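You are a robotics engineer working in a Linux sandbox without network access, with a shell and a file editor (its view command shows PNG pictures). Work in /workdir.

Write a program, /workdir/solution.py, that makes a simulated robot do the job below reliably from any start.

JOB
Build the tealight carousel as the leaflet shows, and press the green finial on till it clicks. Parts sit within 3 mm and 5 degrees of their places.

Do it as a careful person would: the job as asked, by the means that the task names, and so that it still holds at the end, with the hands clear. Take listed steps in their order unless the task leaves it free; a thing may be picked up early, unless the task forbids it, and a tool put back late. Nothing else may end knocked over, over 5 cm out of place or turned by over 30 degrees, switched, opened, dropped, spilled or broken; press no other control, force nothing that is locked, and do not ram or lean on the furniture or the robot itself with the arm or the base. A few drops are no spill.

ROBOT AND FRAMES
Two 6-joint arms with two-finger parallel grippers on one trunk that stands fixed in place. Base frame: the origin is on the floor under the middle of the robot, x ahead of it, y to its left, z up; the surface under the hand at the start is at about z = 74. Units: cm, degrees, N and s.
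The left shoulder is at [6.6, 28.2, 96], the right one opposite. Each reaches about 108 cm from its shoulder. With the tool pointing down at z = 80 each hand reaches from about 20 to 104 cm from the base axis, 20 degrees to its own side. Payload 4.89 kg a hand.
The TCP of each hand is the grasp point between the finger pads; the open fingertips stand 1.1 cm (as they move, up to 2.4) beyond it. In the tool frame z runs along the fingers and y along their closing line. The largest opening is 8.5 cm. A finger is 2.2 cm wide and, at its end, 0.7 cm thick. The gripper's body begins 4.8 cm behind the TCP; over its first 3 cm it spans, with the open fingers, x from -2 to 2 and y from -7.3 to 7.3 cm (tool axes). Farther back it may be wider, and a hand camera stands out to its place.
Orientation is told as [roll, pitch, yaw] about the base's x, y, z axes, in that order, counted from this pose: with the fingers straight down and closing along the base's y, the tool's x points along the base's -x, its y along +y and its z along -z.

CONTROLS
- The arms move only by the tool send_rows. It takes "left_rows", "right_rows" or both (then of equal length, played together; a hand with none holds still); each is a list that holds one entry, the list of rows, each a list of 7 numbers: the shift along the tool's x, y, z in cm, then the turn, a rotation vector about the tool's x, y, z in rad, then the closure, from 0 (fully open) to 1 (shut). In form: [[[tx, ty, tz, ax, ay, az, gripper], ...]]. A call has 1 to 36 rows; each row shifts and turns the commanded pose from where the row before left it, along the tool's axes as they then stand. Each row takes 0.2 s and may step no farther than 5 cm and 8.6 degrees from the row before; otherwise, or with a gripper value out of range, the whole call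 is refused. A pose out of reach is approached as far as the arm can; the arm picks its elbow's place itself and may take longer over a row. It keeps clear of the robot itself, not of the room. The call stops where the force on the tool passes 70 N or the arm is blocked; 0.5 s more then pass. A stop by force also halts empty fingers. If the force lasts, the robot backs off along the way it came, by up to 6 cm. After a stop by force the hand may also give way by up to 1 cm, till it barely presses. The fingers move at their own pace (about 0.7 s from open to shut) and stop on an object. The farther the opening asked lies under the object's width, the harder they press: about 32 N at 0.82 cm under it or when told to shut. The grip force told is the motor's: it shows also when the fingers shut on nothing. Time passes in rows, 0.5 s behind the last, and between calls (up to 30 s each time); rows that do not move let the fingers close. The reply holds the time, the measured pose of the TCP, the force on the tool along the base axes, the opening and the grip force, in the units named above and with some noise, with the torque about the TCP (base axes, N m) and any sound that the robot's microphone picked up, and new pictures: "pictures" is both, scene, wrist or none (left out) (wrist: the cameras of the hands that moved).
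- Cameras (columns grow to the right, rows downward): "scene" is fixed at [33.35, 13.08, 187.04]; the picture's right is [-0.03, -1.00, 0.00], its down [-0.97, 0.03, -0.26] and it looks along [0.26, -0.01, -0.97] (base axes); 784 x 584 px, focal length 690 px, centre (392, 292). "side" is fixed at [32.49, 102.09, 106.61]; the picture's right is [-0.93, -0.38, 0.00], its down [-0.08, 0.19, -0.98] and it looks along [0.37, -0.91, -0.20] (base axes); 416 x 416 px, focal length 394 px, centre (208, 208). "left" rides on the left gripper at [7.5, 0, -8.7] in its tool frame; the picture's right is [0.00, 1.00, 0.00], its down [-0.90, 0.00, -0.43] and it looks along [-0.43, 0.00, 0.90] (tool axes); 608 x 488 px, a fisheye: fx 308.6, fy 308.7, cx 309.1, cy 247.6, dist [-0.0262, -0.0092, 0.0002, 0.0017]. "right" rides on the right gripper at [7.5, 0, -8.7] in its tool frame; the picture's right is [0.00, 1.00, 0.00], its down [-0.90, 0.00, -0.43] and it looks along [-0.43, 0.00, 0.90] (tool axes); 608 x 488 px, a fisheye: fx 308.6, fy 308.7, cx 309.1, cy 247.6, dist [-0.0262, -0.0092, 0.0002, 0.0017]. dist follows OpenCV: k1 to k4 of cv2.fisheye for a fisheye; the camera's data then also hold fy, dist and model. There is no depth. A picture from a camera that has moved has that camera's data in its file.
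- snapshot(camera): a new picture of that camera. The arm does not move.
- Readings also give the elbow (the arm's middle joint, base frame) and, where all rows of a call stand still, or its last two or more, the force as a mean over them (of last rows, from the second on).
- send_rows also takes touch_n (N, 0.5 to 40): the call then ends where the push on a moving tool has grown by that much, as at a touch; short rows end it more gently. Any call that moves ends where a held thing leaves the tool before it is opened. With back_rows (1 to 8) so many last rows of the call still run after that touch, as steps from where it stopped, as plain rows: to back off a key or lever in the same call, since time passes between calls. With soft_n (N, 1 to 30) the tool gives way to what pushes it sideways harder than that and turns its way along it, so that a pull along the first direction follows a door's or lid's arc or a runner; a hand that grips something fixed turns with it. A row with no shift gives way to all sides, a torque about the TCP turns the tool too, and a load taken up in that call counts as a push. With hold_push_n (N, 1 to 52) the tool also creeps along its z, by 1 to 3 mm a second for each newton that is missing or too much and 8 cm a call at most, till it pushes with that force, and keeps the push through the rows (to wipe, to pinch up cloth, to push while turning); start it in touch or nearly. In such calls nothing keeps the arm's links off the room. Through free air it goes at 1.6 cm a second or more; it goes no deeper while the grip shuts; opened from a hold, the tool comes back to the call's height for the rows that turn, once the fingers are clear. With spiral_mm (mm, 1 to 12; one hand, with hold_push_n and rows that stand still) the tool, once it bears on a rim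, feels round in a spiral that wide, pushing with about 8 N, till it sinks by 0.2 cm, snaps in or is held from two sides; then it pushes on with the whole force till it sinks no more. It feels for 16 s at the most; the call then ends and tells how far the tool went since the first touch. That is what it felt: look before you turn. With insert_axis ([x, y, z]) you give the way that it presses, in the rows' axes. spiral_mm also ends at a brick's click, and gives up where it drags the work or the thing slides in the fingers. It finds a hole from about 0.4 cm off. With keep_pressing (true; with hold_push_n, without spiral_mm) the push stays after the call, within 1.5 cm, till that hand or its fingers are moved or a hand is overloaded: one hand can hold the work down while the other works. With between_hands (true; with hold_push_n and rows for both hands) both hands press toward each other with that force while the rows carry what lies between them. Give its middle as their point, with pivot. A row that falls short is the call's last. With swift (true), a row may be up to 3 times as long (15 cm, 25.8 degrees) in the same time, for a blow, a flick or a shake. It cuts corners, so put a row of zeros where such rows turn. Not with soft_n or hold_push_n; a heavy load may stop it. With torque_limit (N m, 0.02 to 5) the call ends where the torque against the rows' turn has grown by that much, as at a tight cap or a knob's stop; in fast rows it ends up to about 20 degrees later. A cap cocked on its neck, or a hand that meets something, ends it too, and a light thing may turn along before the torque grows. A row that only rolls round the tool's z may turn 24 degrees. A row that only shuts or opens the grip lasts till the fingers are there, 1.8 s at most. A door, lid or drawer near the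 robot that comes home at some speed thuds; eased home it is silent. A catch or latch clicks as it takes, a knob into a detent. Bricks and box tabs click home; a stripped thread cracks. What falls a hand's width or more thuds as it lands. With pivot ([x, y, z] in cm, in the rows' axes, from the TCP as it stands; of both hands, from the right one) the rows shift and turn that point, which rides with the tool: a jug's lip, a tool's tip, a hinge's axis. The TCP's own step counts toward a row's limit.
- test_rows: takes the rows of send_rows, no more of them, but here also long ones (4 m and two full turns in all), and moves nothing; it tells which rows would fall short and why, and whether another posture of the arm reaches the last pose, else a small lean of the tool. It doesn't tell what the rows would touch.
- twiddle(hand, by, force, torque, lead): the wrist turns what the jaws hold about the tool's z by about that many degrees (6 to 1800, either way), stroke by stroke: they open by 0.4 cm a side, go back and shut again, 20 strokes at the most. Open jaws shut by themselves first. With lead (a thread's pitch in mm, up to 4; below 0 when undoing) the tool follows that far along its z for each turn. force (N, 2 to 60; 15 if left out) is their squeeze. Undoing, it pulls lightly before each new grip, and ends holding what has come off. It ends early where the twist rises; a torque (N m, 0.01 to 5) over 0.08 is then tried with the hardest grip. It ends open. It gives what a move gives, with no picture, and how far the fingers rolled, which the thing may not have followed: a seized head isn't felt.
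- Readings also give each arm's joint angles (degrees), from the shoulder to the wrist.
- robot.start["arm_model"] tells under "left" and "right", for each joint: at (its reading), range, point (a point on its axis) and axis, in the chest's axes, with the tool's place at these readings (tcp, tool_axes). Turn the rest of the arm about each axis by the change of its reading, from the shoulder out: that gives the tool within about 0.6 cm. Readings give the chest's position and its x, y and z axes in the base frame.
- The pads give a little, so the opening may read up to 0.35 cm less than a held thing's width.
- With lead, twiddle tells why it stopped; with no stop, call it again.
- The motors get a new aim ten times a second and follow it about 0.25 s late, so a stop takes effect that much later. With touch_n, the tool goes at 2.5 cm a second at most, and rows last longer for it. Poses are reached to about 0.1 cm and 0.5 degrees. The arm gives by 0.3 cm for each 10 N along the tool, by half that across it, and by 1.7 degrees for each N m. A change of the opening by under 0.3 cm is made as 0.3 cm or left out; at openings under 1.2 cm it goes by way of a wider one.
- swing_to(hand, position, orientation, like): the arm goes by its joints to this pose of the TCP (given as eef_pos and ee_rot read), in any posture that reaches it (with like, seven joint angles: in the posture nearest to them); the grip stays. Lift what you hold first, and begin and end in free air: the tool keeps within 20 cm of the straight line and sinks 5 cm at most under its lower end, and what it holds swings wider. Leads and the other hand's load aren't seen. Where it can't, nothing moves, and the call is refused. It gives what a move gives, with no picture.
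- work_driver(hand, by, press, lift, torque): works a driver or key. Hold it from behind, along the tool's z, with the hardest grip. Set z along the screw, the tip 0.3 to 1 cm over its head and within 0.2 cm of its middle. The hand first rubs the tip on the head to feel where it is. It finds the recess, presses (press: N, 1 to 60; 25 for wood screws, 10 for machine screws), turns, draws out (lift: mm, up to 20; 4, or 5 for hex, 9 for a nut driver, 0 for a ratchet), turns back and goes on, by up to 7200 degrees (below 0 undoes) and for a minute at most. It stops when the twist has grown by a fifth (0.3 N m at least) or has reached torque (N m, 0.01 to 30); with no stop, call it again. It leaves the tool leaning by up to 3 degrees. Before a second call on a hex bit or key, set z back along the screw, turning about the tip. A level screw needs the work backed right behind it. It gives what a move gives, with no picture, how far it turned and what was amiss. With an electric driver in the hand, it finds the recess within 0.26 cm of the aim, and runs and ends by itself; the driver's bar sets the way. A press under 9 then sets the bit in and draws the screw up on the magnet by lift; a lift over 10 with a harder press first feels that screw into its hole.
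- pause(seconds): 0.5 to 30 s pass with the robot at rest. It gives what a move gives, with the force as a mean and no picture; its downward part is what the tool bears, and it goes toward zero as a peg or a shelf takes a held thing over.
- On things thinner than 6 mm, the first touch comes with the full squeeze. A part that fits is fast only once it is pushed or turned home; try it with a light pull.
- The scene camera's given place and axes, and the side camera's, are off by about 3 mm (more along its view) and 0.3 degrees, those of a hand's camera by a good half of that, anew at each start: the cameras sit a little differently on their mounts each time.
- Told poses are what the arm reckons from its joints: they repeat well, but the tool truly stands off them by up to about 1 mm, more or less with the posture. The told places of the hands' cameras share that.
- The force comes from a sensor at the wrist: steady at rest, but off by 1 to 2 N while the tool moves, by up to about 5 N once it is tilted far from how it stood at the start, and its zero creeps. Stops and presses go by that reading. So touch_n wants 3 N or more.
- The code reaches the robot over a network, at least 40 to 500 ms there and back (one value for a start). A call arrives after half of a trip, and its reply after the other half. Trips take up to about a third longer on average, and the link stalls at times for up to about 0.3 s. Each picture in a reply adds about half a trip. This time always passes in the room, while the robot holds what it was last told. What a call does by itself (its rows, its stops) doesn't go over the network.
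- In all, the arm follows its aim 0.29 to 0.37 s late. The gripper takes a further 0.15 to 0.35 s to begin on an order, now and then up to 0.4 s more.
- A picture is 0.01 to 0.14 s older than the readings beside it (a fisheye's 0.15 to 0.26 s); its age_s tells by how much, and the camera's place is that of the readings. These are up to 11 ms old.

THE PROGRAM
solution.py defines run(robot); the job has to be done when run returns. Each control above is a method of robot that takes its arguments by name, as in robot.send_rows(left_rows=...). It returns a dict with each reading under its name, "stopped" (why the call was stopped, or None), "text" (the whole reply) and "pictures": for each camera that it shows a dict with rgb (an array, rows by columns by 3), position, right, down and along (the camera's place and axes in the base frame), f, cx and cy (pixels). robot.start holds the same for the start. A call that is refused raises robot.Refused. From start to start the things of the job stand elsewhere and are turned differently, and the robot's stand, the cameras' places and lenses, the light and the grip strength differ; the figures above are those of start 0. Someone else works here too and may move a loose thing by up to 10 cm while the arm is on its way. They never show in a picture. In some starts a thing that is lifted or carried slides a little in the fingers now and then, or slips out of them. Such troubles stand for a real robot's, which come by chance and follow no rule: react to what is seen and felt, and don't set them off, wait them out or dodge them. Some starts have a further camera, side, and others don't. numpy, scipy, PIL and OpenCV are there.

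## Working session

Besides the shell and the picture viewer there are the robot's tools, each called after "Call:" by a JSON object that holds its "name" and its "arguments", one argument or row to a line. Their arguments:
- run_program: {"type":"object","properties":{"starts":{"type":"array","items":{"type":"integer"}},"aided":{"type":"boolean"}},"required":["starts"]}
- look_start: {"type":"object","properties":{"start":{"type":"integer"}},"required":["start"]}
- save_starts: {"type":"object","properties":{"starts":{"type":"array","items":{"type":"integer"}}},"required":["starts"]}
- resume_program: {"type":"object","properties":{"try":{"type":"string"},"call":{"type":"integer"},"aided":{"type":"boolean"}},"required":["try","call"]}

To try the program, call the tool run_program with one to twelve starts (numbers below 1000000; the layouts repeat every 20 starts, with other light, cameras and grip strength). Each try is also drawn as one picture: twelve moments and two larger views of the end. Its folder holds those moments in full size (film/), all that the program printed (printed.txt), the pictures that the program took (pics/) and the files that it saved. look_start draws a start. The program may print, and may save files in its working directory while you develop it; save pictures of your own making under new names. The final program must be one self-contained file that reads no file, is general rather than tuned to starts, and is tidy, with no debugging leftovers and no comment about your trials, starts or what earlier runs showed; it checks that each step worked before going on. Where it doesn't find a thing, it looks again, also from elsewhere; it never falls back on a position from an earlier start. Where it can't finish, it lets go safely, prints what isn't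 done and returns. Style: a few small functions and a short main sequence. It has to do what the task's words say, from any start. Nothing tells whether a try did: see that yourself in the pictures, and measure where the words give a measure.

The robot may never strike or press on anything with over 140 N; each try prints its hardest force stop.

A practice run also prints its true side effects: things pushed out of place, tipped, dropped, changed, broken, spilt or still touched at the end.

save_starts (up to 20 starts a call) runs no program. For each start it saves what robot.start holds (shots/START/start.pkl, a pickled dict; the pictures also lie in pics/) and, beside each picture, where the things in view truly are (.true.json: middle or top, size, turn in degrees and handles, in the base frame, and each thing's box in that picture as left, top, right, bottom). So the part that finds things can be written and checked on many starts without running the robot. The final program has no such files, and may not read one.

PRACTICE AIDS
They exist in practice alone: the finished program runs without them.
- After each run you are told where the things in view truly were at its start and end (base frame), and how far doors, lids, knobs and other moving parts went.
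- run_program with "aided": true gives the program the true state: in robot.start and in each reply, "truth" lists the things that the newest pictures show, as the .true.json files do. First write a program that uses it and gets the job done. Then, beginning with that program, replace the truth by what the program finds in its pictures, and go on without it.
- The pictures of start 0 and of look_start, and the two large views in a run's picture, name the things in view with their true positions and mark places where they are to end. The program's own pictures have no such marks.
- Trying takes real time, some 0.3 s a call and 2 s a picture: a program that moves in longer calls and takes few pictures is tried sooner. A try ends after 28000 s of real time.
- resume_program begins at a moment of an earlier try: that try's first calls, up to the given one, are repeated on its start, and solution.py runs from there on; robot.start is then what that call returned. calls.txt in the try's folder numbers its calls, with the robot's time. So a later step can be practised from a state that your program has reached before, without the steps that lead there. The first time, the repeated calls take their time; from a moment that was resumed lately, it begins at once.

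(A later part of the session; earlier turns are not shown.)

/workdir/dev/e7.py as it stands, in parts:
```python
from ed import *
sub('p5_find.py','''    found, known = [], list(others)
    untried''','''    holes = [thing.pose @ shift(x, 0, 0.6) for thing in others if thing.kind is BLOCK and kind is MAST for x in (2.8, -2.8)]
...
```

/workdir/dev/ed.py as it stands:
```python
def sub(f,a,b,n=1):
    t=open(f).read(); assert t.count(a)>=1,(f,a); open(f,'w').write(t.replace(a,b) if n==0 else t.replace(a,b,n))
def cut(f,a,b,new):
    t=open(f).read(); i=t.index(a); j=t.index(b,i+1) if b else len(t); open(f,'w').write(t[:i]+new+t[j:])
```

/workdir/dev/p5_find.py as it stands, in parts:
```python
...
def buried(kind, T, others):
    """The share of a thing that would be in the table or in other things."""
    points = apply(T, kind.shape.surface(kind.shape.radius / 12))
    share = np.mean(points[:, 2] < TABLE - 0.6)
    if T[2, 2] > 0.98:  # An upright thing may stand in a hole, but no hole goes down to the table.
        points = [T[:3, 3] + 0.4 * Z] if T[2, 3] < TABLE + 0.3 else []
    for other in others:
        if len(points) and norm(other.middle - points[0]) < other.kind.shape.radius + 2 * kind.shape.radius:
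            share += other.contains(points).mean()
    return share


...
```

```bash
cd /workdir/dev; cat p6_hand.py
```

```text
from p5_find import *


# ---------------------------------------------------------------- the hands and what is known of the room

BALLS = {r: Shape([lathe((0.4, -0.92), (0.92, -0.4), (0.92, 0.4), (0.4, 0.92), sides=10) * r]) for r in set(BALL_RADII)}


def home(side):
    return shift(33, 58 * side, 106) @ DOWN


def arm_figures(side, tool, joints, gap):
    """The posed shapes of a gripper and of its arm."""
    balls = [(BALLS[radius], pose(centre)) for radius, centre in zip(BALL_RADII, arm_at(side, joints)[1][0])]
    return [(shape, tool) for shape in gripper(round(max(gap, 0), 1))] + balls


class Trouble(Exception):
    """A step that did not work, and is to be tried again from a new look."""


class Hand:
    """One arm. grip is the pose of the held thing in the tool's frame, and width its width between the pads.

    trail is its last route, and glare the washed-out share of its camera's picture. whim is the share of chance
    in its plans; it grows with each failure, so that the next go differs.
    """

    def __init__(self, robot, name):
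        self.robot, self.name, self.side = robot, name, SIDES[name]
        self.held, self.grip, self.width, self.opening = None, None, None, OPEN
        self.camera, self.calibrations, self.whim, self.sounds = CAMERA, [], 0.0, ""
        self.trail = np.array([home(self.side)] * 2)
        self.read(robot.start)
        self.glare = self.view(robot.start["pictures"][name]).washed_out.mean()

    def read(self, reply):
        axes = Rotation.from_euler("xyz", reply[self.name + "_ee_rot"], degrees=True).as_matrix()
        self.tool = pose(reply[self.name + "_eef_pos"], axes) @ DOWN
        self.joints = np.delete(reply[self.name + "_joint angles"], 2)
        self.gap, self.force, self.reply = reply[self.name + "_finger_gap"], reply[self.name + "_force"], reply
        self.sounds += reply.get("text", "").partition("heard:")[2].partition("\n")[0]
        if self.held:
            self.held.pose = self.tool @ self.grip

    def rows(self, poses):
        """The argument that asks for a row to each of the poses."""
        way, closure = [self.tool, *poses], float(np.clip(1 - self.opening / OPEN, 0, 1))
        return {self.name + "_rows": [[[*map(float, untwist(inv(a) @ b)), closure] for a, b in zip(way, way[1:])]]}

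    def can_follow(self, poses):
        """Whether the robot itself finds the way within reach and clear of its own body."""
        try:
            return "fall short" not in self.robot.test_rows(**self.rows(poses[::-(len(poses) // 36 + 1)][::-1]))["text"]
        except self.robot.Refused:
            return False

    def follow(self, poses, pictures="none", **options):
        """Takes the tool through the poses, a row for each; False if it was stopped or fell short."""
        for first in range(0, len(poses), 36):
            way, gap = poses[first:first + 36], self.gap
            self.read(self.robot.send_rows(**self.rows(way), pictures=pictures, **options))
            shut_on_nothing = self.gap < max(self.opening, 0) + 0.07 < gap - 0.07
            if self.held and (shut_on_nothing or "left the tool" in self.reply["text"]):
                part, self.held = self.held, None
                part.pose = shift(z=TABLE + 1 - part.middle[2]) @ part.pose
                raise Trouble(f"the {part.kind.name} slipped out of the {self.name} hand")
            if self.reply["stopped"] or not near(self.tool, way[-1], 1, 3):
                return False
        return True

    def feel(self, goal, step):
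        """Moves toward the goal, unless it touches something first."""
        return self.follow(between(self.tool, goal, step), touch_n=4)

    def go(self, poses):
        if not self.follow(poses):
            raise Trouble(f"the {self.name} hand did not get there: {self.reply['stopped'] or 'it fell short'}")

    def move(self, goal, step):
        self.go(between(self.tool, goal, step))

    def set_opening(self, opening):
        self.opening = min(opening, OPEN)
        self.follow([self.tool])

    def squeeze(self, kind, width):
        """Shuts on a part, lightly on a tealight's thin cup, and tells whether the fingers met it."""
        self.set_opening(width - (0.35 if kind is TEALIGHT else 0.9))
        return max(self.opening + 0.1, width - 0.4) < self.gap < width + 0.25 or self.gap < width < 0.3

    def hold(self, part, T, width):
        self.held, self.grip, self.width, part.pose = part, inv(self.tool) @ T, width, T

    def actual_grip(self):
        tool = inv(self.grip)
        final = self.width == self.held.kind.grips[0].width and tool[2, 2] < -0.6
        return Grip(tool, self.width, 0, final)

    def figures(self):
        return arm_figures(self.side, self.tool, self.joints, self.gap)

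    def view(self, picture, screens=()):
        """A picture of the hand's camera. Open fingers in it tell how the camera sits on its mount."""
        view = View(picture, self.tool @ self.camera, [], self)
        if self.gap > OPEN - 0.1 and len(self.calibrations) < 9:
            view.camera, doubt = self.tool @ CAMERA, (0.2, 0.2, 0.3, 0.1, 0.1, 0.1)
            fit = refine([view], open_pads(), self.tool, view.camera, doubt, (), (12, 8, 5, 3, 2, 2))
            if fit.score > 0.6:
                self.calibrations.append(untwist(inv(CAMERA) @ inv(fit.pose) @ view.camera))
                self.camera = CAMERA @ twist(np.median(self.calibrations, 0))
        view.camera, view.screens = self.tool @ self.camera, self.figures()[:2] + list(screens)
        return view


class Cell:
    """The robot and the things around it."""

    def __init__(self, robot):
        self.robot, self.things, self.scene_error = robot, [], np.eye(4)
        self.hands = [Hand(robot, name) for name in SIDES]
        first = self.overview(robot.start)
        self.wall, self.cloth = find_wall(first), find_cloth(first)

    @property
    def clicked(self):
        return any(sound in hand.sounds for hand in self.hands for sound in ("snap", "click"))

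    def other(self, hand):
        return self.hands[hand is self.hands[0]]

    def vary(self, whim):
        for hand in self.hands:
            hand.whim += whim

    def find(self, kind):
        return next((thing for thing in self.things if thing.kind is kind), None)

    def without(self, *left_out):
        return [thing for thing in self.things if thing not in left_out]

    def loose(self):
        return [thing for thing in self.things if not thing.host and all(thing is not hand.held for hand in self.hands)]

    def built(self, kind):
        return [thing for thing in self.things if thing.kind is kind and thing.host]

    def next_kind(self):
        return next((kind for kind in STEPS if len(self.built(kind)) < STOCK[kind]), None)

    def relocate(self, thing, T):
        """Notes a thing's new pose; what has been built onto it goes along."""
        change = T @ inv(thing.pose)
        for part in self.things:
            if part.stands_on(thing):
                part.pose = change @ part.pose

    def seats(self, kind):
        """The poses in which a part of this kind may still be put in."""
        host, poses = self.find(STEPS[kind].host), []
        for seat in host.pose @ np.array(STEPS[kind].seats) if host and (host.host or host.kind is BASE) else ():
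            if all(norm(part.pose[:3, 3] - seat[:3, 3]) > 0.9 for part in self.built(kind)):
                in_step = turn(Z, heading(self.find(BASE).pose) - heading(seat)) if kind.turned else np.eye(4)
                poses += list(seat @ in_step @ kind.spins[::2 if kind is HUB else 1])
        return np.reshape(poses, (-1, 4, 4))

    def settle(self, part):
        """Counts a part as built in if it sits in one of the free seats, and tells whether it does."""
        part.host = None
        for offset in inv(self.seats(part.kind)) @ part.pose:
            straight = angle(offset[:3, 2], Z) < 5.5 and (part.kind.turned or abs(heading(offset)) < 8)
            if straight and norm(offset[:3, 3]) < 0.45:
                part.host, part.pose = self.find(STEPS[part.kind].host), shift(z=-offset[2, 3]) @ part.pose
                break
        return part.host is not None

    def look(self, hand):
        hand.follow([hand.tool] * 2, pictures="wrist")
        return hand.view(hand.reply["pictures"][hand.name], self.other(hand).figures())

    def overview(self, reply=None):
        picture = (reply or self.robot.snapshot(camera="scene"))["pictures"]["scene"]
        axes = Rotation.from_matrix(np.c_[picture["right"], picture["down"], picture["along"]]).as_matrix()
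        arms = [figure for hand in self.hands for figure in hand.figures()]
        return View(picture, self.scene_error @ pose(picture["position"], axes), arms)
```

```bash
cd /workdir/dev; cat p3_parts.py
```

```text
from p2_robot import *


# ---------------------------------------------------------------- the parts and how to hold them

# The tool's pose on the part, the part's width there, a cost, whether the part can be put in so, and how much wider
# the fingers stand on their way to it.
Grip = namedtuple("Grip", "tool width cost final spare", defaults=[1.4])
TILTS = (0, 10, -10, 20, -20, 30, -30, 45, -45)


def pinch(centre, across, toward, width):
    """The tool's pose that puts the middle of the pads' ends at centre, with the fingers pointing toward."""
    return pose(centre - toward * (fingertip(width) - 1.07), np.c_[np.cross(across, toward), across, toward])


def from_above(width, x, floor, flips=(1,), backs=(0,), tilts=TILTS):
    """Grips that a part can be put in with: the pads stay above floor, whatever their tilt."""
    grips = []
    for tilt, flip, back in itertools.product(tilts, flips, backs):
        sin, cos = np.sin(np.radians(tilt)), np.cos(np.radians(tilt))
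        centre = np.array([x + back * np.sign(tilt), 0, floor + 0.4 + 0.675 * (abs(sin) + cos)])
        cost = (tilt / 35) ** 2 + back + (tilt < 0) * 0.1 + (flip < 0)
        if back == 0 or abs(tilt) > 25:
            grips.append(Grip(pinch(centre, flip * Y, -sin * X - cos * Z, width), width, cost, True))
    return grips


def fan(width, centre, across, side, tilts, back, cost=0.0):
    """Grips to pick a part up with and pass it on: from one side, tilted about the closing line."""
    tools = [pinch(centre + back * side, flip * across, -apply(turn(across, tilt), side), width)
             for tilt in tilts for flip in (1, -1)]
    return [Grip(tool, width, cost, False) for tool in tools]


def round_grips(width, floor, waist, waist_width, backs=(0, 0.7)):
    passing = [fan(waist_width, waist * Z, Y, X, range(-30, 91, 15), back, back) for back in backs]
    return from_above(width, 0, floor, backs=backs) + sum(passing, [])


def overturn(height):
    return shift(z=height) @ turn(X, 180)


def disc_grips(width, height, floor):
    """Grips on a short, wide part: from its top, from its bottom, from the side and by its faces."""
    upended = [grip._replace(tool=overturn(height) @ grip.tool, final=False) for grip in from_above(width, 0, 0.5)]
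    return round_grips(width, floor, height / 2, width, (0,)) + upended + spare_grips(width, height, ())


def spare_grips(width, length, heights):
    """Grips for a round part that lies close beside something: from end to end, and across it at these heights."""
    ends = [fan(length, length / 2 * Z + aside * Y, Z, X, [0], 0.4, 1) for aside in (0, 0.5, -0.5)]
    return sum(ends + [fan(width, height * Z, Y, X, range(-45, 46, 15), back, 1.5)
                       for height in heights for back in (0.4, 0.7)], [])


def vane_grips():
    grips = from_above(0.78, 1.6, 0.3, flips=(1, -1), tilts=TILTS[:7])
    width, normal = BLADE[:3, 1], BLADE[:3, 2]
    for side in (1, -1):
        for x, back, cost in ((7.5, 1.4, 0.0), (6.7, 1.3, 0.2), (8.8, 1.4, 0.3)):
            grips += fan(0.2, x * X + 0.6 * Z, side * normal, side * width, range(-60, 31, 15), back, cost)
        for back in (0.6, 0.85, 1.1):
            grips += fan(0.8, -1.6 * Z, side * X, side * Y, range(-90, 31, 15), back, 2 * back)
            grips += fan(1.2, 2.1 * X + 0.6 * Z, Z, side * Y, range(-30, 31, 15), back, 2 * back)
    awkward = [fan(3.8, apply(BLADE, 8.4 * X), width, side * normal, range(-45, 46, 15), 0.6, 4) for side in (1, -1)]
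    awkward += [fan(0.8, -1.5 * Z, across, -Z, range(-75, 76, 15), 0.6, 4) for across in (X, Y)]
    return grips + [grip._replace(tool=grip.tool @ turn(X, lean)) for grip in sum(awkward, []) for lean in (0, 15, -15)]


class Kind:
    """A sort of thing: its shape, the marks on it that show its colour, and the ways it rests and is held.

    A rest is the direction that is up, with the height of the lowest point if that is off the table.
    """

    def __init__(self, name, colour, shape, rests=(Z,), grips=(), marks=None, yaws=range(0, 360, 10), turned=False):
        self.name, self.colour, self.shape, self.marks = name, colour, shape, marks or shape
        self.grips, self.turned = grips, turned
        self.spins = np.array([turn(Z, yaw) for yaw in range(0, 360 if turned else 1, 15)])
        self.rests = []
        for rest in rests:
            T = aligning(unit(np.array(rest[:3], float)), Z)
            T = shift(*-apply(T, self.marks.middle)[:2], sum(rest[3:]) - apply(T, shape.corners)[:, 2].min()) @ T
            self.rests += [turn(Z, yaw) @ T for yaw in ([0] if turned and abs(T[2, 2]) > 0.99 else yaws)]


def leaflet_drawings():
    """The larger coloured drawings on the slanted card: middle and half axes, across it and up it."""
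    ovals = [(16.5, 18.9, 3.6, 2.3), (8.3, 18.3, 3.6, 2.3), (0.2, 17.6, 3.6, 2.3), (-7.9, 17.1, 3.6, 2.3),
             (-16, 20.2, 2, 1.9), (-18.5, 26, 1.2, 1.1), (13.9, 25.6, 1.2, 0.8), (16.3, 3, 3, 1.9),
             (8.3, 3, 2.2, 1.8), (-1.9, 4, 4.2, 2.5), (-14, 6.6, 4.9, 4.8)]
    return Shape([apply(turn(Y, -60), lathe((1, 0), (1, 0.05), sides=20) * (b, a, 1) + (v, y, 0))
                  for y, v, a, b in ovals], pitch=0.6)


BLADE = shift(z=0.6) @ turn(X, 30)
RINGS = [turn(Z, 45 + 90 * k) @ shift(6.6, 0, 1.8) for k in range(4)]
HOLES = [turn(Z, 60 * k) @ shift(1.825, 0, 2.6) for k in range(6)]

RIMS = Shape([apply(ring, lathe((2.28, 0), (2.28, 0.5))) for ring in RINGS])
BASE = Kind("base", "brown", Shape(
    [lathe((9.8, 0), (9.8, 1.5), (9.5, 1.8), sides=64), lathe((1.9, 1.8), (1.9, 4)), *RIMS.solids],
    [circle(1.2, 4)] + [apply(ring, circle(2.07, 0.5)) for ring in RINGS], pitch=0.3), turned=True)
TEALIGHT = Kind("tealight", "white", Shape([lathe((1.9, 0), (1.9, 1.7))]), (Z, X, (*-Z, 0.45)),
                disc_grips(3.8, 1.7, 0.8), Shape([lathe((1.9, 1.6), (1.9, 1.7))]), turned=True)
MAST = Kind("mast", "green", Shape([lathe((1.1, 0), (1.1, 11.5))], [circle(0.48, 11.5)]), (Z, (*Z, 0.6), X),
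            round_grips(2.2, 8.3, 1.6, 2.2), turned=True)
SPINDLE = Kind("spindle", "brass", Shape([lathe((0.38, 0), (0.38, 1.8), sides=24), lathe((0.9, 1.8), (0.9, 3.2)),
                                          lathe((0.385, 3.2), (0.385, 6.8), (0.26, 7), sides=24)]),
               (Z, X, (1, 0, -0.14)), round_grips(1.8, 2.0, 0.2, 0.76) + spare_grips(0.77, 7.0, (5, 6.3)), turned=True)
HUB = Kind("hub", "red", Shape([lathe((2.9, 0), (2.9, 2.6))],
                               [circle(0.41, 2.6, 16)] + [apply(hole, square(0.41, 0)) for hole in HOLES]),
           (Z, X, -Z), disc_grips(5.8, 2.6, 0.9), turned=True)
VANE = Kind("vane", "wood", Shape(
    [box((-0.4, 3.6), (-0.39, 0.39), (0, 1.2)), np.vstack([square(0.4, 0), square(0.4, -1.74), square(0.24, -2)]),
     apply(BLADE, np.vstack([box([x], (-y, y), (-0.1, 0.1)) for x, y in ((3.3, 0.9), (8.5, 1.9), (9.6, 1.2))]))]),
    ((0.144, 1, 0), (0.144, -1, 0), (0, 0.75, -0.67), (0, 0.22, -1), (-0.2, -0.6, 0.77), (*Z, 0.8)), vane_grips())
FINIAL = Kind("finial", "green", Shape([lathe((0.89, 0), (0.89, 2.67), (0.62, 3.15), (0.39, 3.31), (0.1, 3.4))],
                                       [circle(0.45, 0, 20)[::-1]]),
              (X, Z), round_grips(1.78, 1.4, -0.1, 1.78) + spare_grips(1.78, 3.4, (1.3, 2.2)), turned=True)
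HOLDER = Kind("holder", "grey", Shape([box((-14, 14), (-2.4, 2.4), (0, 2.8))], pitch=0.4), yaws=range(0, 180, 5))
BLOCK = Kind("block", "wood", Shape([box((-5.5, 5.5), (-2.5, 2.5), (0, 2.6))], pitch=0.3), yaws=range(0, 180, 10))
LEAFLET = Kind("leaflet", "brown", Shape([np.vstack([box((0, 19), (-21, 21), [0]), box([15.3], (-21, 21), [26.5])])]),
               marks=leaflet_drawings(), yaws=range(-45, 46, 3))

# The wall with its sill, from the wall's foot; the robot's trunk; the table's right end, where other work lies.
WALL = Shape([box((0, 1), (-90, 90), (TABLE, 135)), box((-5.6, 0), (-90, 90), (90.8, 92.8))])
KEEP_OFF = Shape([box((10, 19), (-55, 55), (TABLE, 83)), box((20, 76), (-80, -48), (TABLE, 81)),
                  box((76, 100), (-80, -58), (TABLE, 96))])

SYMMETRY = {BASE: 90, HUB: 60}
STOCK = {BASE: 1, LEAFLET: 1, BLOCK: 1, HOLDER: 1, MAST: 1, HUB: 1, FINIAL: 1, TEALIGHT: 4, VANE: 6, SPINDLE: 1}

# The steps in their order: what a part is put onto, its places there, how far it goes in, and how far short of
# that it may be let go.
Step = namedtuple("Step", "host seats depth slack")
STEPS = {TEALIGHT: Step(BASE, RINGS, 0.5, 0.25), MAST: Step(BASE, [shift(z=1.8)], 2.2, 0.8),
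         SPINDLE: Step(MAST, [shift(z=9.7)], 1.8, 0.8), HUB: Step(SPINDLE, [shift(z=3.2)], 3.8, 1.3),
         VANE: Step(HUB, HOLES, 2.0, 0.8), FINIAL: Step(HUB, [shift(z=2.85)], 1.0, 0.4)}


class Thing:
    """One thing in the room. host is the thing that it has been built onto."""

    def __init__(self, kind, T):
        self.kind, self.pose, self.host, self.tries = kind, T, None, 0

    @property
    def figure(self):
        return self.kind.shape, self.pose

    @property
    def middle(self):
        return apply(self.pose, self.kind.shape.middle)

    def contains(self, points):
        local = apply(inv(self.pose), points)
        return np.any([(local @ planes[:, :3].T + planes[:, 3]).max(1) < -0.3 for planes in self.kind.shape.planes], 0)

    def stands_on(self, other):
        return self is other or self.host is not None and self.host.stands_on(other)
```

```bash
cd /workdir/dev; python - <<'E'
from ed import sub
sub('p5_find.py', "points = [T[:3, 3] + 0.4 * Z] if T[2, 3] < TABLE + 0.3 else []", "points = [T[:3, 3] + 0.4 * Z] if T[2, 3] < TABLE + 0.3 and kind is not BASE else []")
E
grep -n "kind is not BASE" p5_find.py; cat /workdir/solution.py
```

```text
42:        points = [T[:3, 3] + 0.4 * Z] if T[2, 3] < TABLE + 0.3 and kind is not BASE else []
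import sys; sys.path.insert(0,'/workdir/dev')
from drop2 import *
```

Call:
{"name": "run_program", "arguments": {
  "starts": [0,4,5,9,10,11]
}}

```text
start 0: the program ran to its end; ended at 1659 s after 813 calls; force stops 8, the hardest at 96 N; side effects: none; picture: runs/044_start0/film.png
truly, at the start (base frame, cm): carousel base middle [63.8, 7.8, 76.0], turned -86.0 degrees; tealight middle [40.6, 22.2, 75.1], turned -24.0 degrees; tealight middle [68.1, 24.7, 75.1], turned 98.0 degrees; tealight middle [80.8, 14.9, 75.1], turned 24.0 degrees; tealight middle [47.6, 10.2, 75.1], turned 122.0 degrees; green mast middle [59.7, 36.8, 80.3], turned 74.0 degrees; brass spindle middle [60.2, 23.4, 77.5], turned -126.0 degrees; red hub middle [37.9, 13.5, 75.3], turned -176.0 degrees; wooden vane middle [55.9, -9.3, 75.1], turned 3.0 degrees; wooden vane middle [83.3, -6.9, 75.1], turned -20.0 degrees; wooden vane middle [84.3, -19.7, 75.1], turned -119.0 degrees; wooden vane middle [35.5, -2.3, 75.1], turned -13.0 degrees; wooden vane middle [46.1, -20.5, 75.1], turned -114.0 degrees; wooden vane middle [48.6, -32.6, 75.1], turned 111.0 degrees; green finial middle [52.1, -17.1, 74.9], turned -34.0 degrees; vane holder middle [65.5, -19.1, 75.4], turned -87.0 degrees
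truly, at the end (base frame, cm): carousel base middle [70.9, 22.1, 76.0], turned 156.0 degrees; tealight middle [78.5, 30.7, 72.7], turned -5.0 degrees; tealight middle [42.7, 24.1, 75.1], turned -147.0 degrees; tealight middle [50.3, 7.6, 75.1], turned -125.0 degrees; tealight middle [76.5, 39.4, 72.7], turned 60.0 degrees; green mast middle [71.0, 22.1, 81.5], turned -82.0 degrees; brass spindle middle [71.0, 22.1, 89.0], turned 64.0 degrees; red hub middle [53.7, 1.4, 75.3], turned -137.0 degrees; wooden vane middle [36.6, -13.5, 75.1], turned -8.0 degrees; wooden vane middle [84.3, -9.9, 75.1], turned 24.0 degrees; wooden vane middle [84.3, -19.7, 75.1], turned -119.0 degrees; wooden vane middle [35.5, -2.3, 75.1], turned -13.0 degrees; wooden vane middle [46.1, -20.5, 75.1], turned -114.0 degrees; wooden vane middle [48.6, -32.6, 75.1], turned 111.0 degrees; green finial middle [52.1, -17.1, 74.9], turned -34.0 degrees; pink tablet middle [31.9, -57.0, 79.0], turned -90.0 degrees
layout 0 height -0.3
Trouble: forced drop ('tealight', 2).
Trouble: forced drop ('mast', 0).
Trouble: forced drop ('spindle', 0).
Trouble: forced drop ('hub', 0).
Trouble: the spindle does not sit right.
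Trouble: no loose spindle is in sight.
Trouble: the mast does not sit right.
Trouble: no loose mast is in sight.
Trouble: the left hand did not get there: it fell short.
Trouble: the left hand did not get there: it fell short.
Trouble: the base is not where it was.
Trouble: the tealight does not sit right.
Trouble: the left hand did not get there: it fell short.
Trouble: the tealight does not sit right.
Trouble: the right hand did not get there: it fell short.
Trouble: the tealight does not sit right.
Trouble: the left hand did not get there: it fell short.
Trouble: the left hand did not get there: stopped in row 4 (left hand): the held thing left the tool; the commanded pose is now the measured one.
Trouble: the tealight does not sit right.
Trouble: the tealight could not be gripped where it lay.
Trouble: the base is not where it was.
Trouble: the tealight slipped out of the left hand.
Trouble: the left hand did not get there: it fell short.
Trouble: the left hand did not get hold of the tealight.
Trouble: the base is not where it was.
Trouble: the left hand did not get there: stopped in row 16 (left hand): the force on the tool passed its limit at 80 N (the readings are from after the stop); the commanded pose is now the measured one.
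Trouble: the base is not where it was.
Trouble: the left hand did not get there: stopped in row 10 (left hand): the force on the tool passed its limit at 70 N (the readings are from after the stop); the commanded pose is now the measured one.
Not done: 4 x tealight, 1 x mast, 1 x spindle, 1 x hub, 6 x vane, 1 x finial, the finial's click

start 4: the program ran to its end; ended at 713 s after 407 calls; force stops 0; side effects: none; picture: runs/044_start4/film.png
truly, at the start (base frame, cm): carousel base middle [66.1, 15.7, 76.0], turned -77.0 degrees; tealight middle [80.6, 33.1, 75.1], turned -101.0 degrees; tealight middle [62.1, 38.6, 75.1], turned -15.0 degrees; tealight middle [48.1, 36.5, 75.1], turned 26.0 degrees; tealight middle [74.3, 44.7, 75.1], turned -170.0 degrees; green mast middle [74.0, 38.2, 80.3], turned 91.0 degrees; brass spindle middle [63.9, 32.8, 77.5], turned -45.0 degrees; red hub middle [41.0, 4.0, 75.3], turned -88.0 degrees; wooden vane middle [51.4, 6.4, 75.1], turned -100.0 degrees; wooden vane middle [55.0, -20.7, 75.1], turned -93.0 degrees; wooden vane middle [73.0, -12.2, 76.5], turned 0.0 degrees; wooden vane middle [91.3, 12.7, 75.1], turned 39.0 degrees; wooden vane middle [76.5, -37.4, 75.1], turned -48.0 degrees; wooden vane middle [61.0, -36.6, 75.1], turned -107.0 degrees; green finial middle [74.7, -22.7, 74.9], turned -103.0 degrees; mast holder middle [74.1, 35.4, 75.3], turned -89.0 degrees
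truly, at the end (base frame, cm): carousel base middle [61.1, 19.0, 76.0], turned -103.0 degrees; tealight middle [69.5, 2.8, 75.1], turned -179.0 degrees; tealight middle [56.5, 16.5, 77.4], turned -40.0 degrees; tealight middle [47.2, 10.3, 72.7], turned 6.0 degrees; tealight middle [67.5, 6.4, 75.1], turned -159.0 degrees; green mast middle [61.1, 19.0, 81.5], turned 50.0 degrees; brass spindle middle [61.0, 19.0, 89.0], turned -85.0 degrees; red hub middle [61.0, 19.0, 90.0], turned -47.0 degrees; wooden vane middle [51.4, 6.4, 75.1], turned -100.0 degrees; wooden vane middle [55.0, -20.7, 75.1], turned -93.0 degrees; wooden vane middle [73.0, -12.2, 76.5], turned 0.0 degrees; wooden vane middle [91.3, 12.7, 75.1], turned 39.0 degrees; wooden vane middle [76.5, -37.4, 75.1], turned -48.0 degrees; wooden vane middle [61.0, -36.6, 75.1], turned -107.0 degrees; green finial middle [74.7, -22.7, 74.9], turned -103.0 degrees; pink tablet middle [36.9, -52.0, 79.0], turned -90.0 degrees
layout 4 height 0.35
Trouble: forced drop ('tealight', 2).
Trouble: forced drop ('mast', 0).
Trouble: forced drop ('spindle', 0).
Trouble: the hub is not where it was.
Trouble: forced drop ('hub', 0).
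Trouble: the spindle does not sit right.
Trouble: no loose spindle is in sight.
Trouble: the tealight does not sit right.
Trouble: the left hand did not get there: it fell short.
Trouble: the base is not where it was.
Trouble: the base is not where it was.
Trouble: the base is not where it was.
Trouble: the base is not where it was.
Trouble: the base is not where it was.
Trouble: the base is not where it was.
Trouble: the base is not where it was.
Not done: 1 x tealight, 1 x spindle, 1 x hub, 6 x vane, 1 x finial, the finial's click

start 5: the program ran to its end; ended at 2924 s after 1476 calls; force stops 3, the hardest at 87 N; side effects: carousel vane on the floor; carousel vane on the floor; picture: runs/044_start5/film.png
truly, at the start (base frame, cm): carousel base middle [66.3, 2.5, 76.0], turned -93.0 degrees; tealight middle [55.8, 25.6, 75.1], turned -104.0 degrees; tealight middle [73.0, 27.3, 75.1], turned 41.0 degrees; tealight middle [49.4, 20.1, 75.1], turned 69.0 degrees; tealight middle [42.1, 33.2, 75.1], turned -153.0 degrees; green mast middle [65.8, 29.2, 80.3], turned 92.0 degrees; brass spindle middle [88.0, 5.8, 77.5], turned -123.0 degrees; red hub middle [88.8, -0.7, 75.3], turned -164.0 degrees; wooden vane middle [46.8, 11.0, 75.1], turned 137.0 degrees; wooden vane middle [47.6, 0.0, 75.1], turned 141.0 degrees; wooden vane middle [82.6, -43.0, 75.1], turned -17.0 degrees; wooden vane middle [40.6, -11.5, 75.1], turned -142.0 degrees; wooden vane middle [55.8, -19.6, 75.1], turned 55.0 degrees; wooden vane middle [87.8, -19.3, 75.1], turned 58.0 degrees; green finial middle [76.1, -11.9, 74.9], turned 157.0 degrees; vane holder middle [67.2, -24.5, 75.4], turned -90.0 degrees
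truly, at the end (base frame, cm): carousel base middle [73.6, 2.7, 76.0], turned -76.0 degrees; tealight middle [79.3, -0.7, 76.9], turned 73.0 degrees; tealight middle [67.9, 6.0, 76.9], turned 76.0 degrees; tealight middle [73.3, -18.3, 72.7], turned -88.0 degrees; tealight middle [76.9, 8.3, 76.9], turned -64.0 degrees; green mast middle [65.2, -2.7, 76.7], turned -65.0 degrees; brass spindle middle [77.1, -5.7, 76.7], turned 30.0 degrees; red hub middle [79.8, -9.0, 76.8], turned -139.0 degrees; wooden vane middle [26.3, 12.0, 1.1], turned 121.0 degrees; wooden vane middle [6.1, -32.5, 1.1], turned 76.0 degrees; wooden vane middle [82.6, -43.0, 75.1], turned -17.0 degrees; wooden vane middle [40.6, -11.5, 75.1], turned -142.0 degrees; wooden vane middle [55.8, -19.6, 75.1], turned 55.0 degrees; wooden vane middle [87.8, -19.3, 75.1], turned 58.0 degrees; green finial middle [76.1, -11.9, 74.9], turned 157.0 degrees; pink tablet middle [36.9, -62.0, 79.0], turned -90.0 degrees
layout 5 height 1.5
Trouble: forced drop ('tealight', 2).
Trouble: forced drop ('mast', 0).
Trouble: forced drop ('spindle', 0).
Trouble: forced drop ('hub', 0).
Trouble: the spindle does not sit right.
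Trouble: the mast does not sit right.
Trouble: no loose mast is in sight.
Trouble: the base is not where it was.
Trouble: the tealight does not sit right.
Trouble: the base is not where it was.
Trouble: the tealight does not sit right.
Trouble: the tealight does not sit right.
Trouble: the left hand did not get there: it fell short.
Trouble: the tealight does not sit right.
Trouble: the right hand did not get there: stopped in row 26 (right hand): the force on the tool passed its limit at 87 N (the readings are from after the stop); the commanded pose is now the measured one.
Trouble: the right hand did not get there: stopped in row 4 (right hand): the force on the tool passed its limit at 70 N (the readings are from after the stop); the commanded pose is now the measured one.
Trouble: no loose tealight is in sight.
Trouble: the tealight slipped out of the right hand.
Trouble: no loose tealight is in sight.
Trouble: no loose tealight is in sight.
Trouble: no loose tealight is in sight.
Trouble: no loose tealight is in sight.
Trouble: no loose tealight is in sight.
Trouble: no loose tealight is in sight.
Trouble: no loose tealight is in sight.
Trouble: no loose tealight is in sight.
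Not done: 1 x tealight, 1 x mast, 1 x spindle, 1 x hub, 6 x vane, 1 x finial, the finial's click

start 9: the program ran to its end; ended at 3315 s after 1587 calls; force stops 0; side effects: carousel vane holder was pushed out of place; picture: runs/044_start9/film.png
truly, at the start (base frame, cm): carousel base middle [76.5, 8.4, 76.0], turned -82.0 degrees; tealight middle [70.1, 47.1, 75.1], turned -111.0 degrees; tealight middle [62.3, 30.6, 75.1], turned -128.0 degrees; tealight middle [61.2, 12.1, 75.1], turned -133.0 degrees; tealight middle [56.1, 19.2, 75.1], turned -27.0 degrees; green mast middle [74.6, 35.5, 80.3], turned 79.0 degrees; brass spindle middle [74.4, 24.1, 77.5], turned 63.0 degrees; red hub middle [54.8, -5.0, 75.3], turned 133.0 degrees; wooden vane middle [46.1, 13.3, 75.1], turned 155.0 degrees; wooden vane middle [85.7, -16.8, 75.1], turned -153.0 degrees; wooden vane middle [57.5, -37.7, 75.1], turned -20.0 degrees; wooden vane middle [58.1, -20.4, 75.1], turned -48.0 degrees; wooden vane middle [60.7, -31.7, 75.1], turned 143.0 degrees; wooden vane middle [86.0, -30.8, 75.1], turned -120.0 degrees; green finial middle [91.5, -6.6, 74.9], turned -86.0 degrees; vane holder middle [72.2, -19.5, 75.4], turned -90.0 degrees
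truly, at the end (base frame, cm): carousel base middle [80.1, 17.5, 76.0], turned -72.0 degrees; tealight middle [84.5, 18.5, 76.9], turned 132.0 degrees; tealight middle [77.1, 11.6, 76.9], turned -118.0 degrees; tealight middle [75.4, 16.9, 77.2], turned 179.0 degrees; tealight middle [86.0, 14.5, 76.9], turned -118.0 degrees; green mast middle [80.1, 17.5, 81.5], turned 101.0 degrees; brass spindle middle [80.1, 17.5, 89.0], turned -136.0 degrees; red hub middle [54.8, -5.0, 75.3], turned 133.0 degrees; wooden vane middle [46.1, 13.3, 75.1], turned 155.0 degrees; wooden vane middle [85.7, -16.8, 75.1], turned -153.0 degrees; wooden vane middle [57.5, -37.7, 75.1], turned -20.0 degrees; wooden vane middle [58.1, -20.4, 75.1], turned -48.0 degrees; wooden vane middle [60.7, -31.7, 75.1], turned 143.0 degrees; wooden vane middle [86.0, -30.8, 75.1], turned -120.0 degrees; green finial middle [91.5, -6.6, 74.9], turned -86.0 degrees; pink tablet middle [41.9, -57.0, 79.0], turned -90.0 degrees
layout 9 height -0.3
Trouble: forced drop ('tealight', 2).
Trouble: forced drop ('mast', 0).
Trouble: forced drop ('spindle', 0).
Trouble: the mast does not sit right.
Trouble: no loose mast is in sight.
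Trouble: no loose spindle is in sight.
Trouble: the mast does not sit right.
Trouble: the tealight does not sit right.
Trouble: the tealight does not sit right.
Trouble: the tealight does not sit right.
Trouble: the tealight does not sit right.
Trouble: the base is not where it was.
Trouble: the left hand did not get hold of the tealight.
Trouble: no loose mast is in sight.
Trouble: the mast is not where it was.
Trouble: the tealight does not sit right.
Trouble: the tealight is not where it was.
Trouble: the tealight could not be gripped where it lay.
Trouble: the tealight does not sit right.
Trouble: the tealight could not be gripped where it lay.
Trouble: the tealight could not be gripped where it lay.
Trouble: the tealight could not be gripped where it lay.
Trouble: the tealight could not be gripped where it lay.
Trouble: the tealight could not be gripped where it lay.
Trouble: the spindle is not where it was.
Trouble: the mast does not sit right.
Trouble: no loose mast is in sight.
Trouble: the left hand did not get hold of the mast.
Trouble: no loose mast is in sight.
Not done: 1 x mast, 1 x spindle, 1 x hub, 6 x vane, 1 x finial, the finial's click

start 10: the program ran to its end; ended at 1189 s after 587 calls; force stops 1, the hardest at 70 N; side effects: carousel light on the floor; picture: runs/044_start10/film.png
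truly, at the start (base frame, cm): carousel base middle [65.2, 8.8, 76.0], turned 7.0 degrees; tealight middle [82.3, -0.5, 75.1], turned 65.0 degrees; tealight middle [49.6, 10.9, 75.1], turned -145.0 degrees; tealight middle [80.4, 7.2, 75.1], turned 0.0 degrees; tealight middle [58.5, 42.3, 75.1], turned -112.0 degrees; green mast middle [67.9, 36.8, 80.3], turned 83.0 degrees; brass spindle middle [73.5, 25.3, 77.5], turned -165.0 degrees; red hub middle [40.2, -12.2, 75.3], turned 124.0 degrees; wooden vane middle [59.9, -25.7, 75.1], turned -24.0 degrees; wooden vane middle [42.6, -0.2, 75.1], turned -136.0 degrees; wooden vane middle [57.3, -36.6, 75.1], turned 81.0 degrees; wooden vane middle [80.4, -26.7, 75.1], turned 150.0 degrees; wooden vane middle [74.0, -40.8, 75.1], turned 79.0 degrees; wooden vane middle [93.8, -2.2, 75.1], turned -32.0 degrees; green finial middle [55.7, -8.9, 74.9], turned -82.0 degrees; vane holder middle [67.6, -20.7, 75.4], turned -89.0 degrees
truly, at the end (base frame, cm): carousel base middle [69.3, 30.4, 76.0], turned 14.0 degrees; tealight middle [-149.1, 397.9, 1.9], turned 112.0 degrees; tealight middle [27.0, 29.4, 72.5], turned 22.0 degrees; tealight middle [65.4, 39.5, 76.8], turned -175.0 degrees; tealight middle [68.1, 46.9, 75.1], turned 153.0 degrees; green mast middle [47.5, -23.7, 75.1], turned -7.0 degrees; brass spindle middle [48.3, -12.8, 74.9], turned -174.0 degrees; red hub middle [52.9, 33.6, 75.3], turned -92.0 degrees; wooden vane middle [59.9, -25.7, 75.1], turned -24.0 degrees; wooden vane middle [42.6, -0.2, 75.1], turned -136.0 degrees; wooden vane middle [57.3, -36.6, 75.1], turned 81.0 degrees; wooden vane middle [80.4, -26.7, 75.1], turned 150.0 degrees; wooden vane middle [74.0, -40.8, 75.1],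 turned 79.0 degrees; wooden vane middle [93.8, -2.2, 75.1], turned -32.0 degrees; green finial middle [55.7, -8.9, 74.9], turned -82.0 degrees; pink tablet middle [36.9, -57.0, 79.0], turned -90.0 degrees
layout 10 height 0.35
Trouble: forced drop ('tealight', 2).
Trouble: forced drop ('mast', 0).
Trouble: forced drop ('spindle', 0).
Trouble: forced drop ('hub', 0).
Trouble: the spindle does not sit right.
Trouble: no loose spindle is in sight.
Trouble: the mast does not sit right.
Trouble: no loose spindle is in sight.
Trouble: the mast does not sit right.
Trouble: there is no room to set the mast down.
Trouble: there is no room to set the mast down.
Trouble: there is no room to set the mast down.
Trouble: there is no room to set the mast down.
Trouble: there is no room to set the mast down.
Trouble: there is no room to set the mast down.
Trouble: there is no room to set the mast down.
Trouble: there is no room to set the mast down.
Not done: 1 x mast, 1 x spindle, 1 x hub, 6 x vane, 1 x finial, the finial's click

start 11: the program ran to its end; ended at 1916 s after 807 calls; force stops 2, the hardest at 100 N; side effects: carousel light on the floor; picture: runs/044_start11/film.png
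truly, at the start (base frame, cm): carousel base middle [66.3, 18.7, 76.0], turned -87.0 degrees; tealight middle [64.6, 51.8, 75.1], turned -115.0 degrees; tealight middle [40.8, 18.3, 75.1], turned -157.0 degrees; tealight middle [53.5, 3.8, 75.1], turned 126.0 degrees; tealight middle [37.6, 38.1, 75.1], turned 167.0 degrees; green mast middle [67.9, 40.7, 80.3], turned 81.0 degrees; brass spindle middle [58.4, 34.7, 77.5], turned -171.0 degrees; red hub middle [47.1, 31.1, 75.3], turned -89.0 degrees; wooden vane middle [39.9, 1.0, 75.1], turned 14.0 degrees; wooden vane middle [69.0, -0.7, 76.5], turned 6.0 degrees; wooden vane middle [51.0, -21.4, 75.1], turned -106.0 degrees; wooden vane middle [84.9, -17.0, 75.1], turned -9.0 degrees; wooden vane middle [64.7, -33.7, 75.1], turned 164.0 degrees; wooden vane middle [56.5, -27.3, 75.1], turned -102.0 degrees; green finial middle [88.6, 14.9, 74.9], turned -51.0 degrees; vane holder middle [63.9, -8.2, 75.4], turned -84.0 degrees
truly, at the end (base frame, cm): carousel base middle [68.7, 19.8, 76.0], turned -95.0 degrees; tealight middle [83.6, 30.6, 75.9], turned 114.0 degrees; tealight middle [85.9, 21.7, 75.1], turned -58.0 degrees; tealight middle [0.6, 27.0, 1.1], turned -13.0 degrees; tealight middle [78.4, 39.8, 75.9], turned 179.0 degrees; green mast middle [68.7, 19.8, 81.5], turned 81.0 degrees; brass spindle middle [68.7, 19.8, 89.0], turned -133.0 degrees; red hub middle [68.7, 19.8, 90.0], turned -24.0 degrees; wooden vane middle [39.9, 1.0, 75.1], turned 14.0 degrees; wooden vane middle [70.8, -4.7, 76.5], turned 0.0 degrees; wooden vane middle [51.0, -21.4, 75.1], turned -106.0 degrees; wooden vane middle [84.9, -17.0, 75.1], turned -9.0 degrees; wooden vane middle [64.7, -33.7, 75.1], turned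 164.0 degrees; wooden vane middle [56.5, -27.3, 75.1], turned -102.0 degrees; green finial middle [98.1, 6.8, 74.9], turned -77.0 degrees; pink tablet middle [31.9, -47.0, 79.0], turned -90.0 degrees
layout 11 height 1.5
Trouble: the tealight slipped out of the left hand.
Trouble: forced drop ('tealight', 2).
Trouble: forced drop ('mast', 0).
Trouble: forced drop ('spindle', 0).
Trouble: forced drop ('hub', 0).
Trouble: the tealight does not sit right.
Trouble: the mast does not sit right.
Trouble: the spindle does not sit right.
Trouble: no loose mast is in sight.
Trouble: the base is not where it was.
Trouble: the tealight does not sit right.
Trouble: no loose mast is in sight.
Trouble: the base is not where it was.
Trouble: the tealight does not sit right.
Trouble: no loose spindle is in sight.
Trouble: the mast does not sit right.
Trouble: the base is not where it was.
Trouble: no loose mast is in sight.
Trouble: the left hand did not get there: stopped in row 3 (left hand): the force on the tool passed its limit at 100 N (the readings are from after the stop); the commanded pose is now the measured one.
Not done: 1 x mast, 1 x spindle, 1 x hub, 6 x vane, 1 x finial, the finial's click
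```

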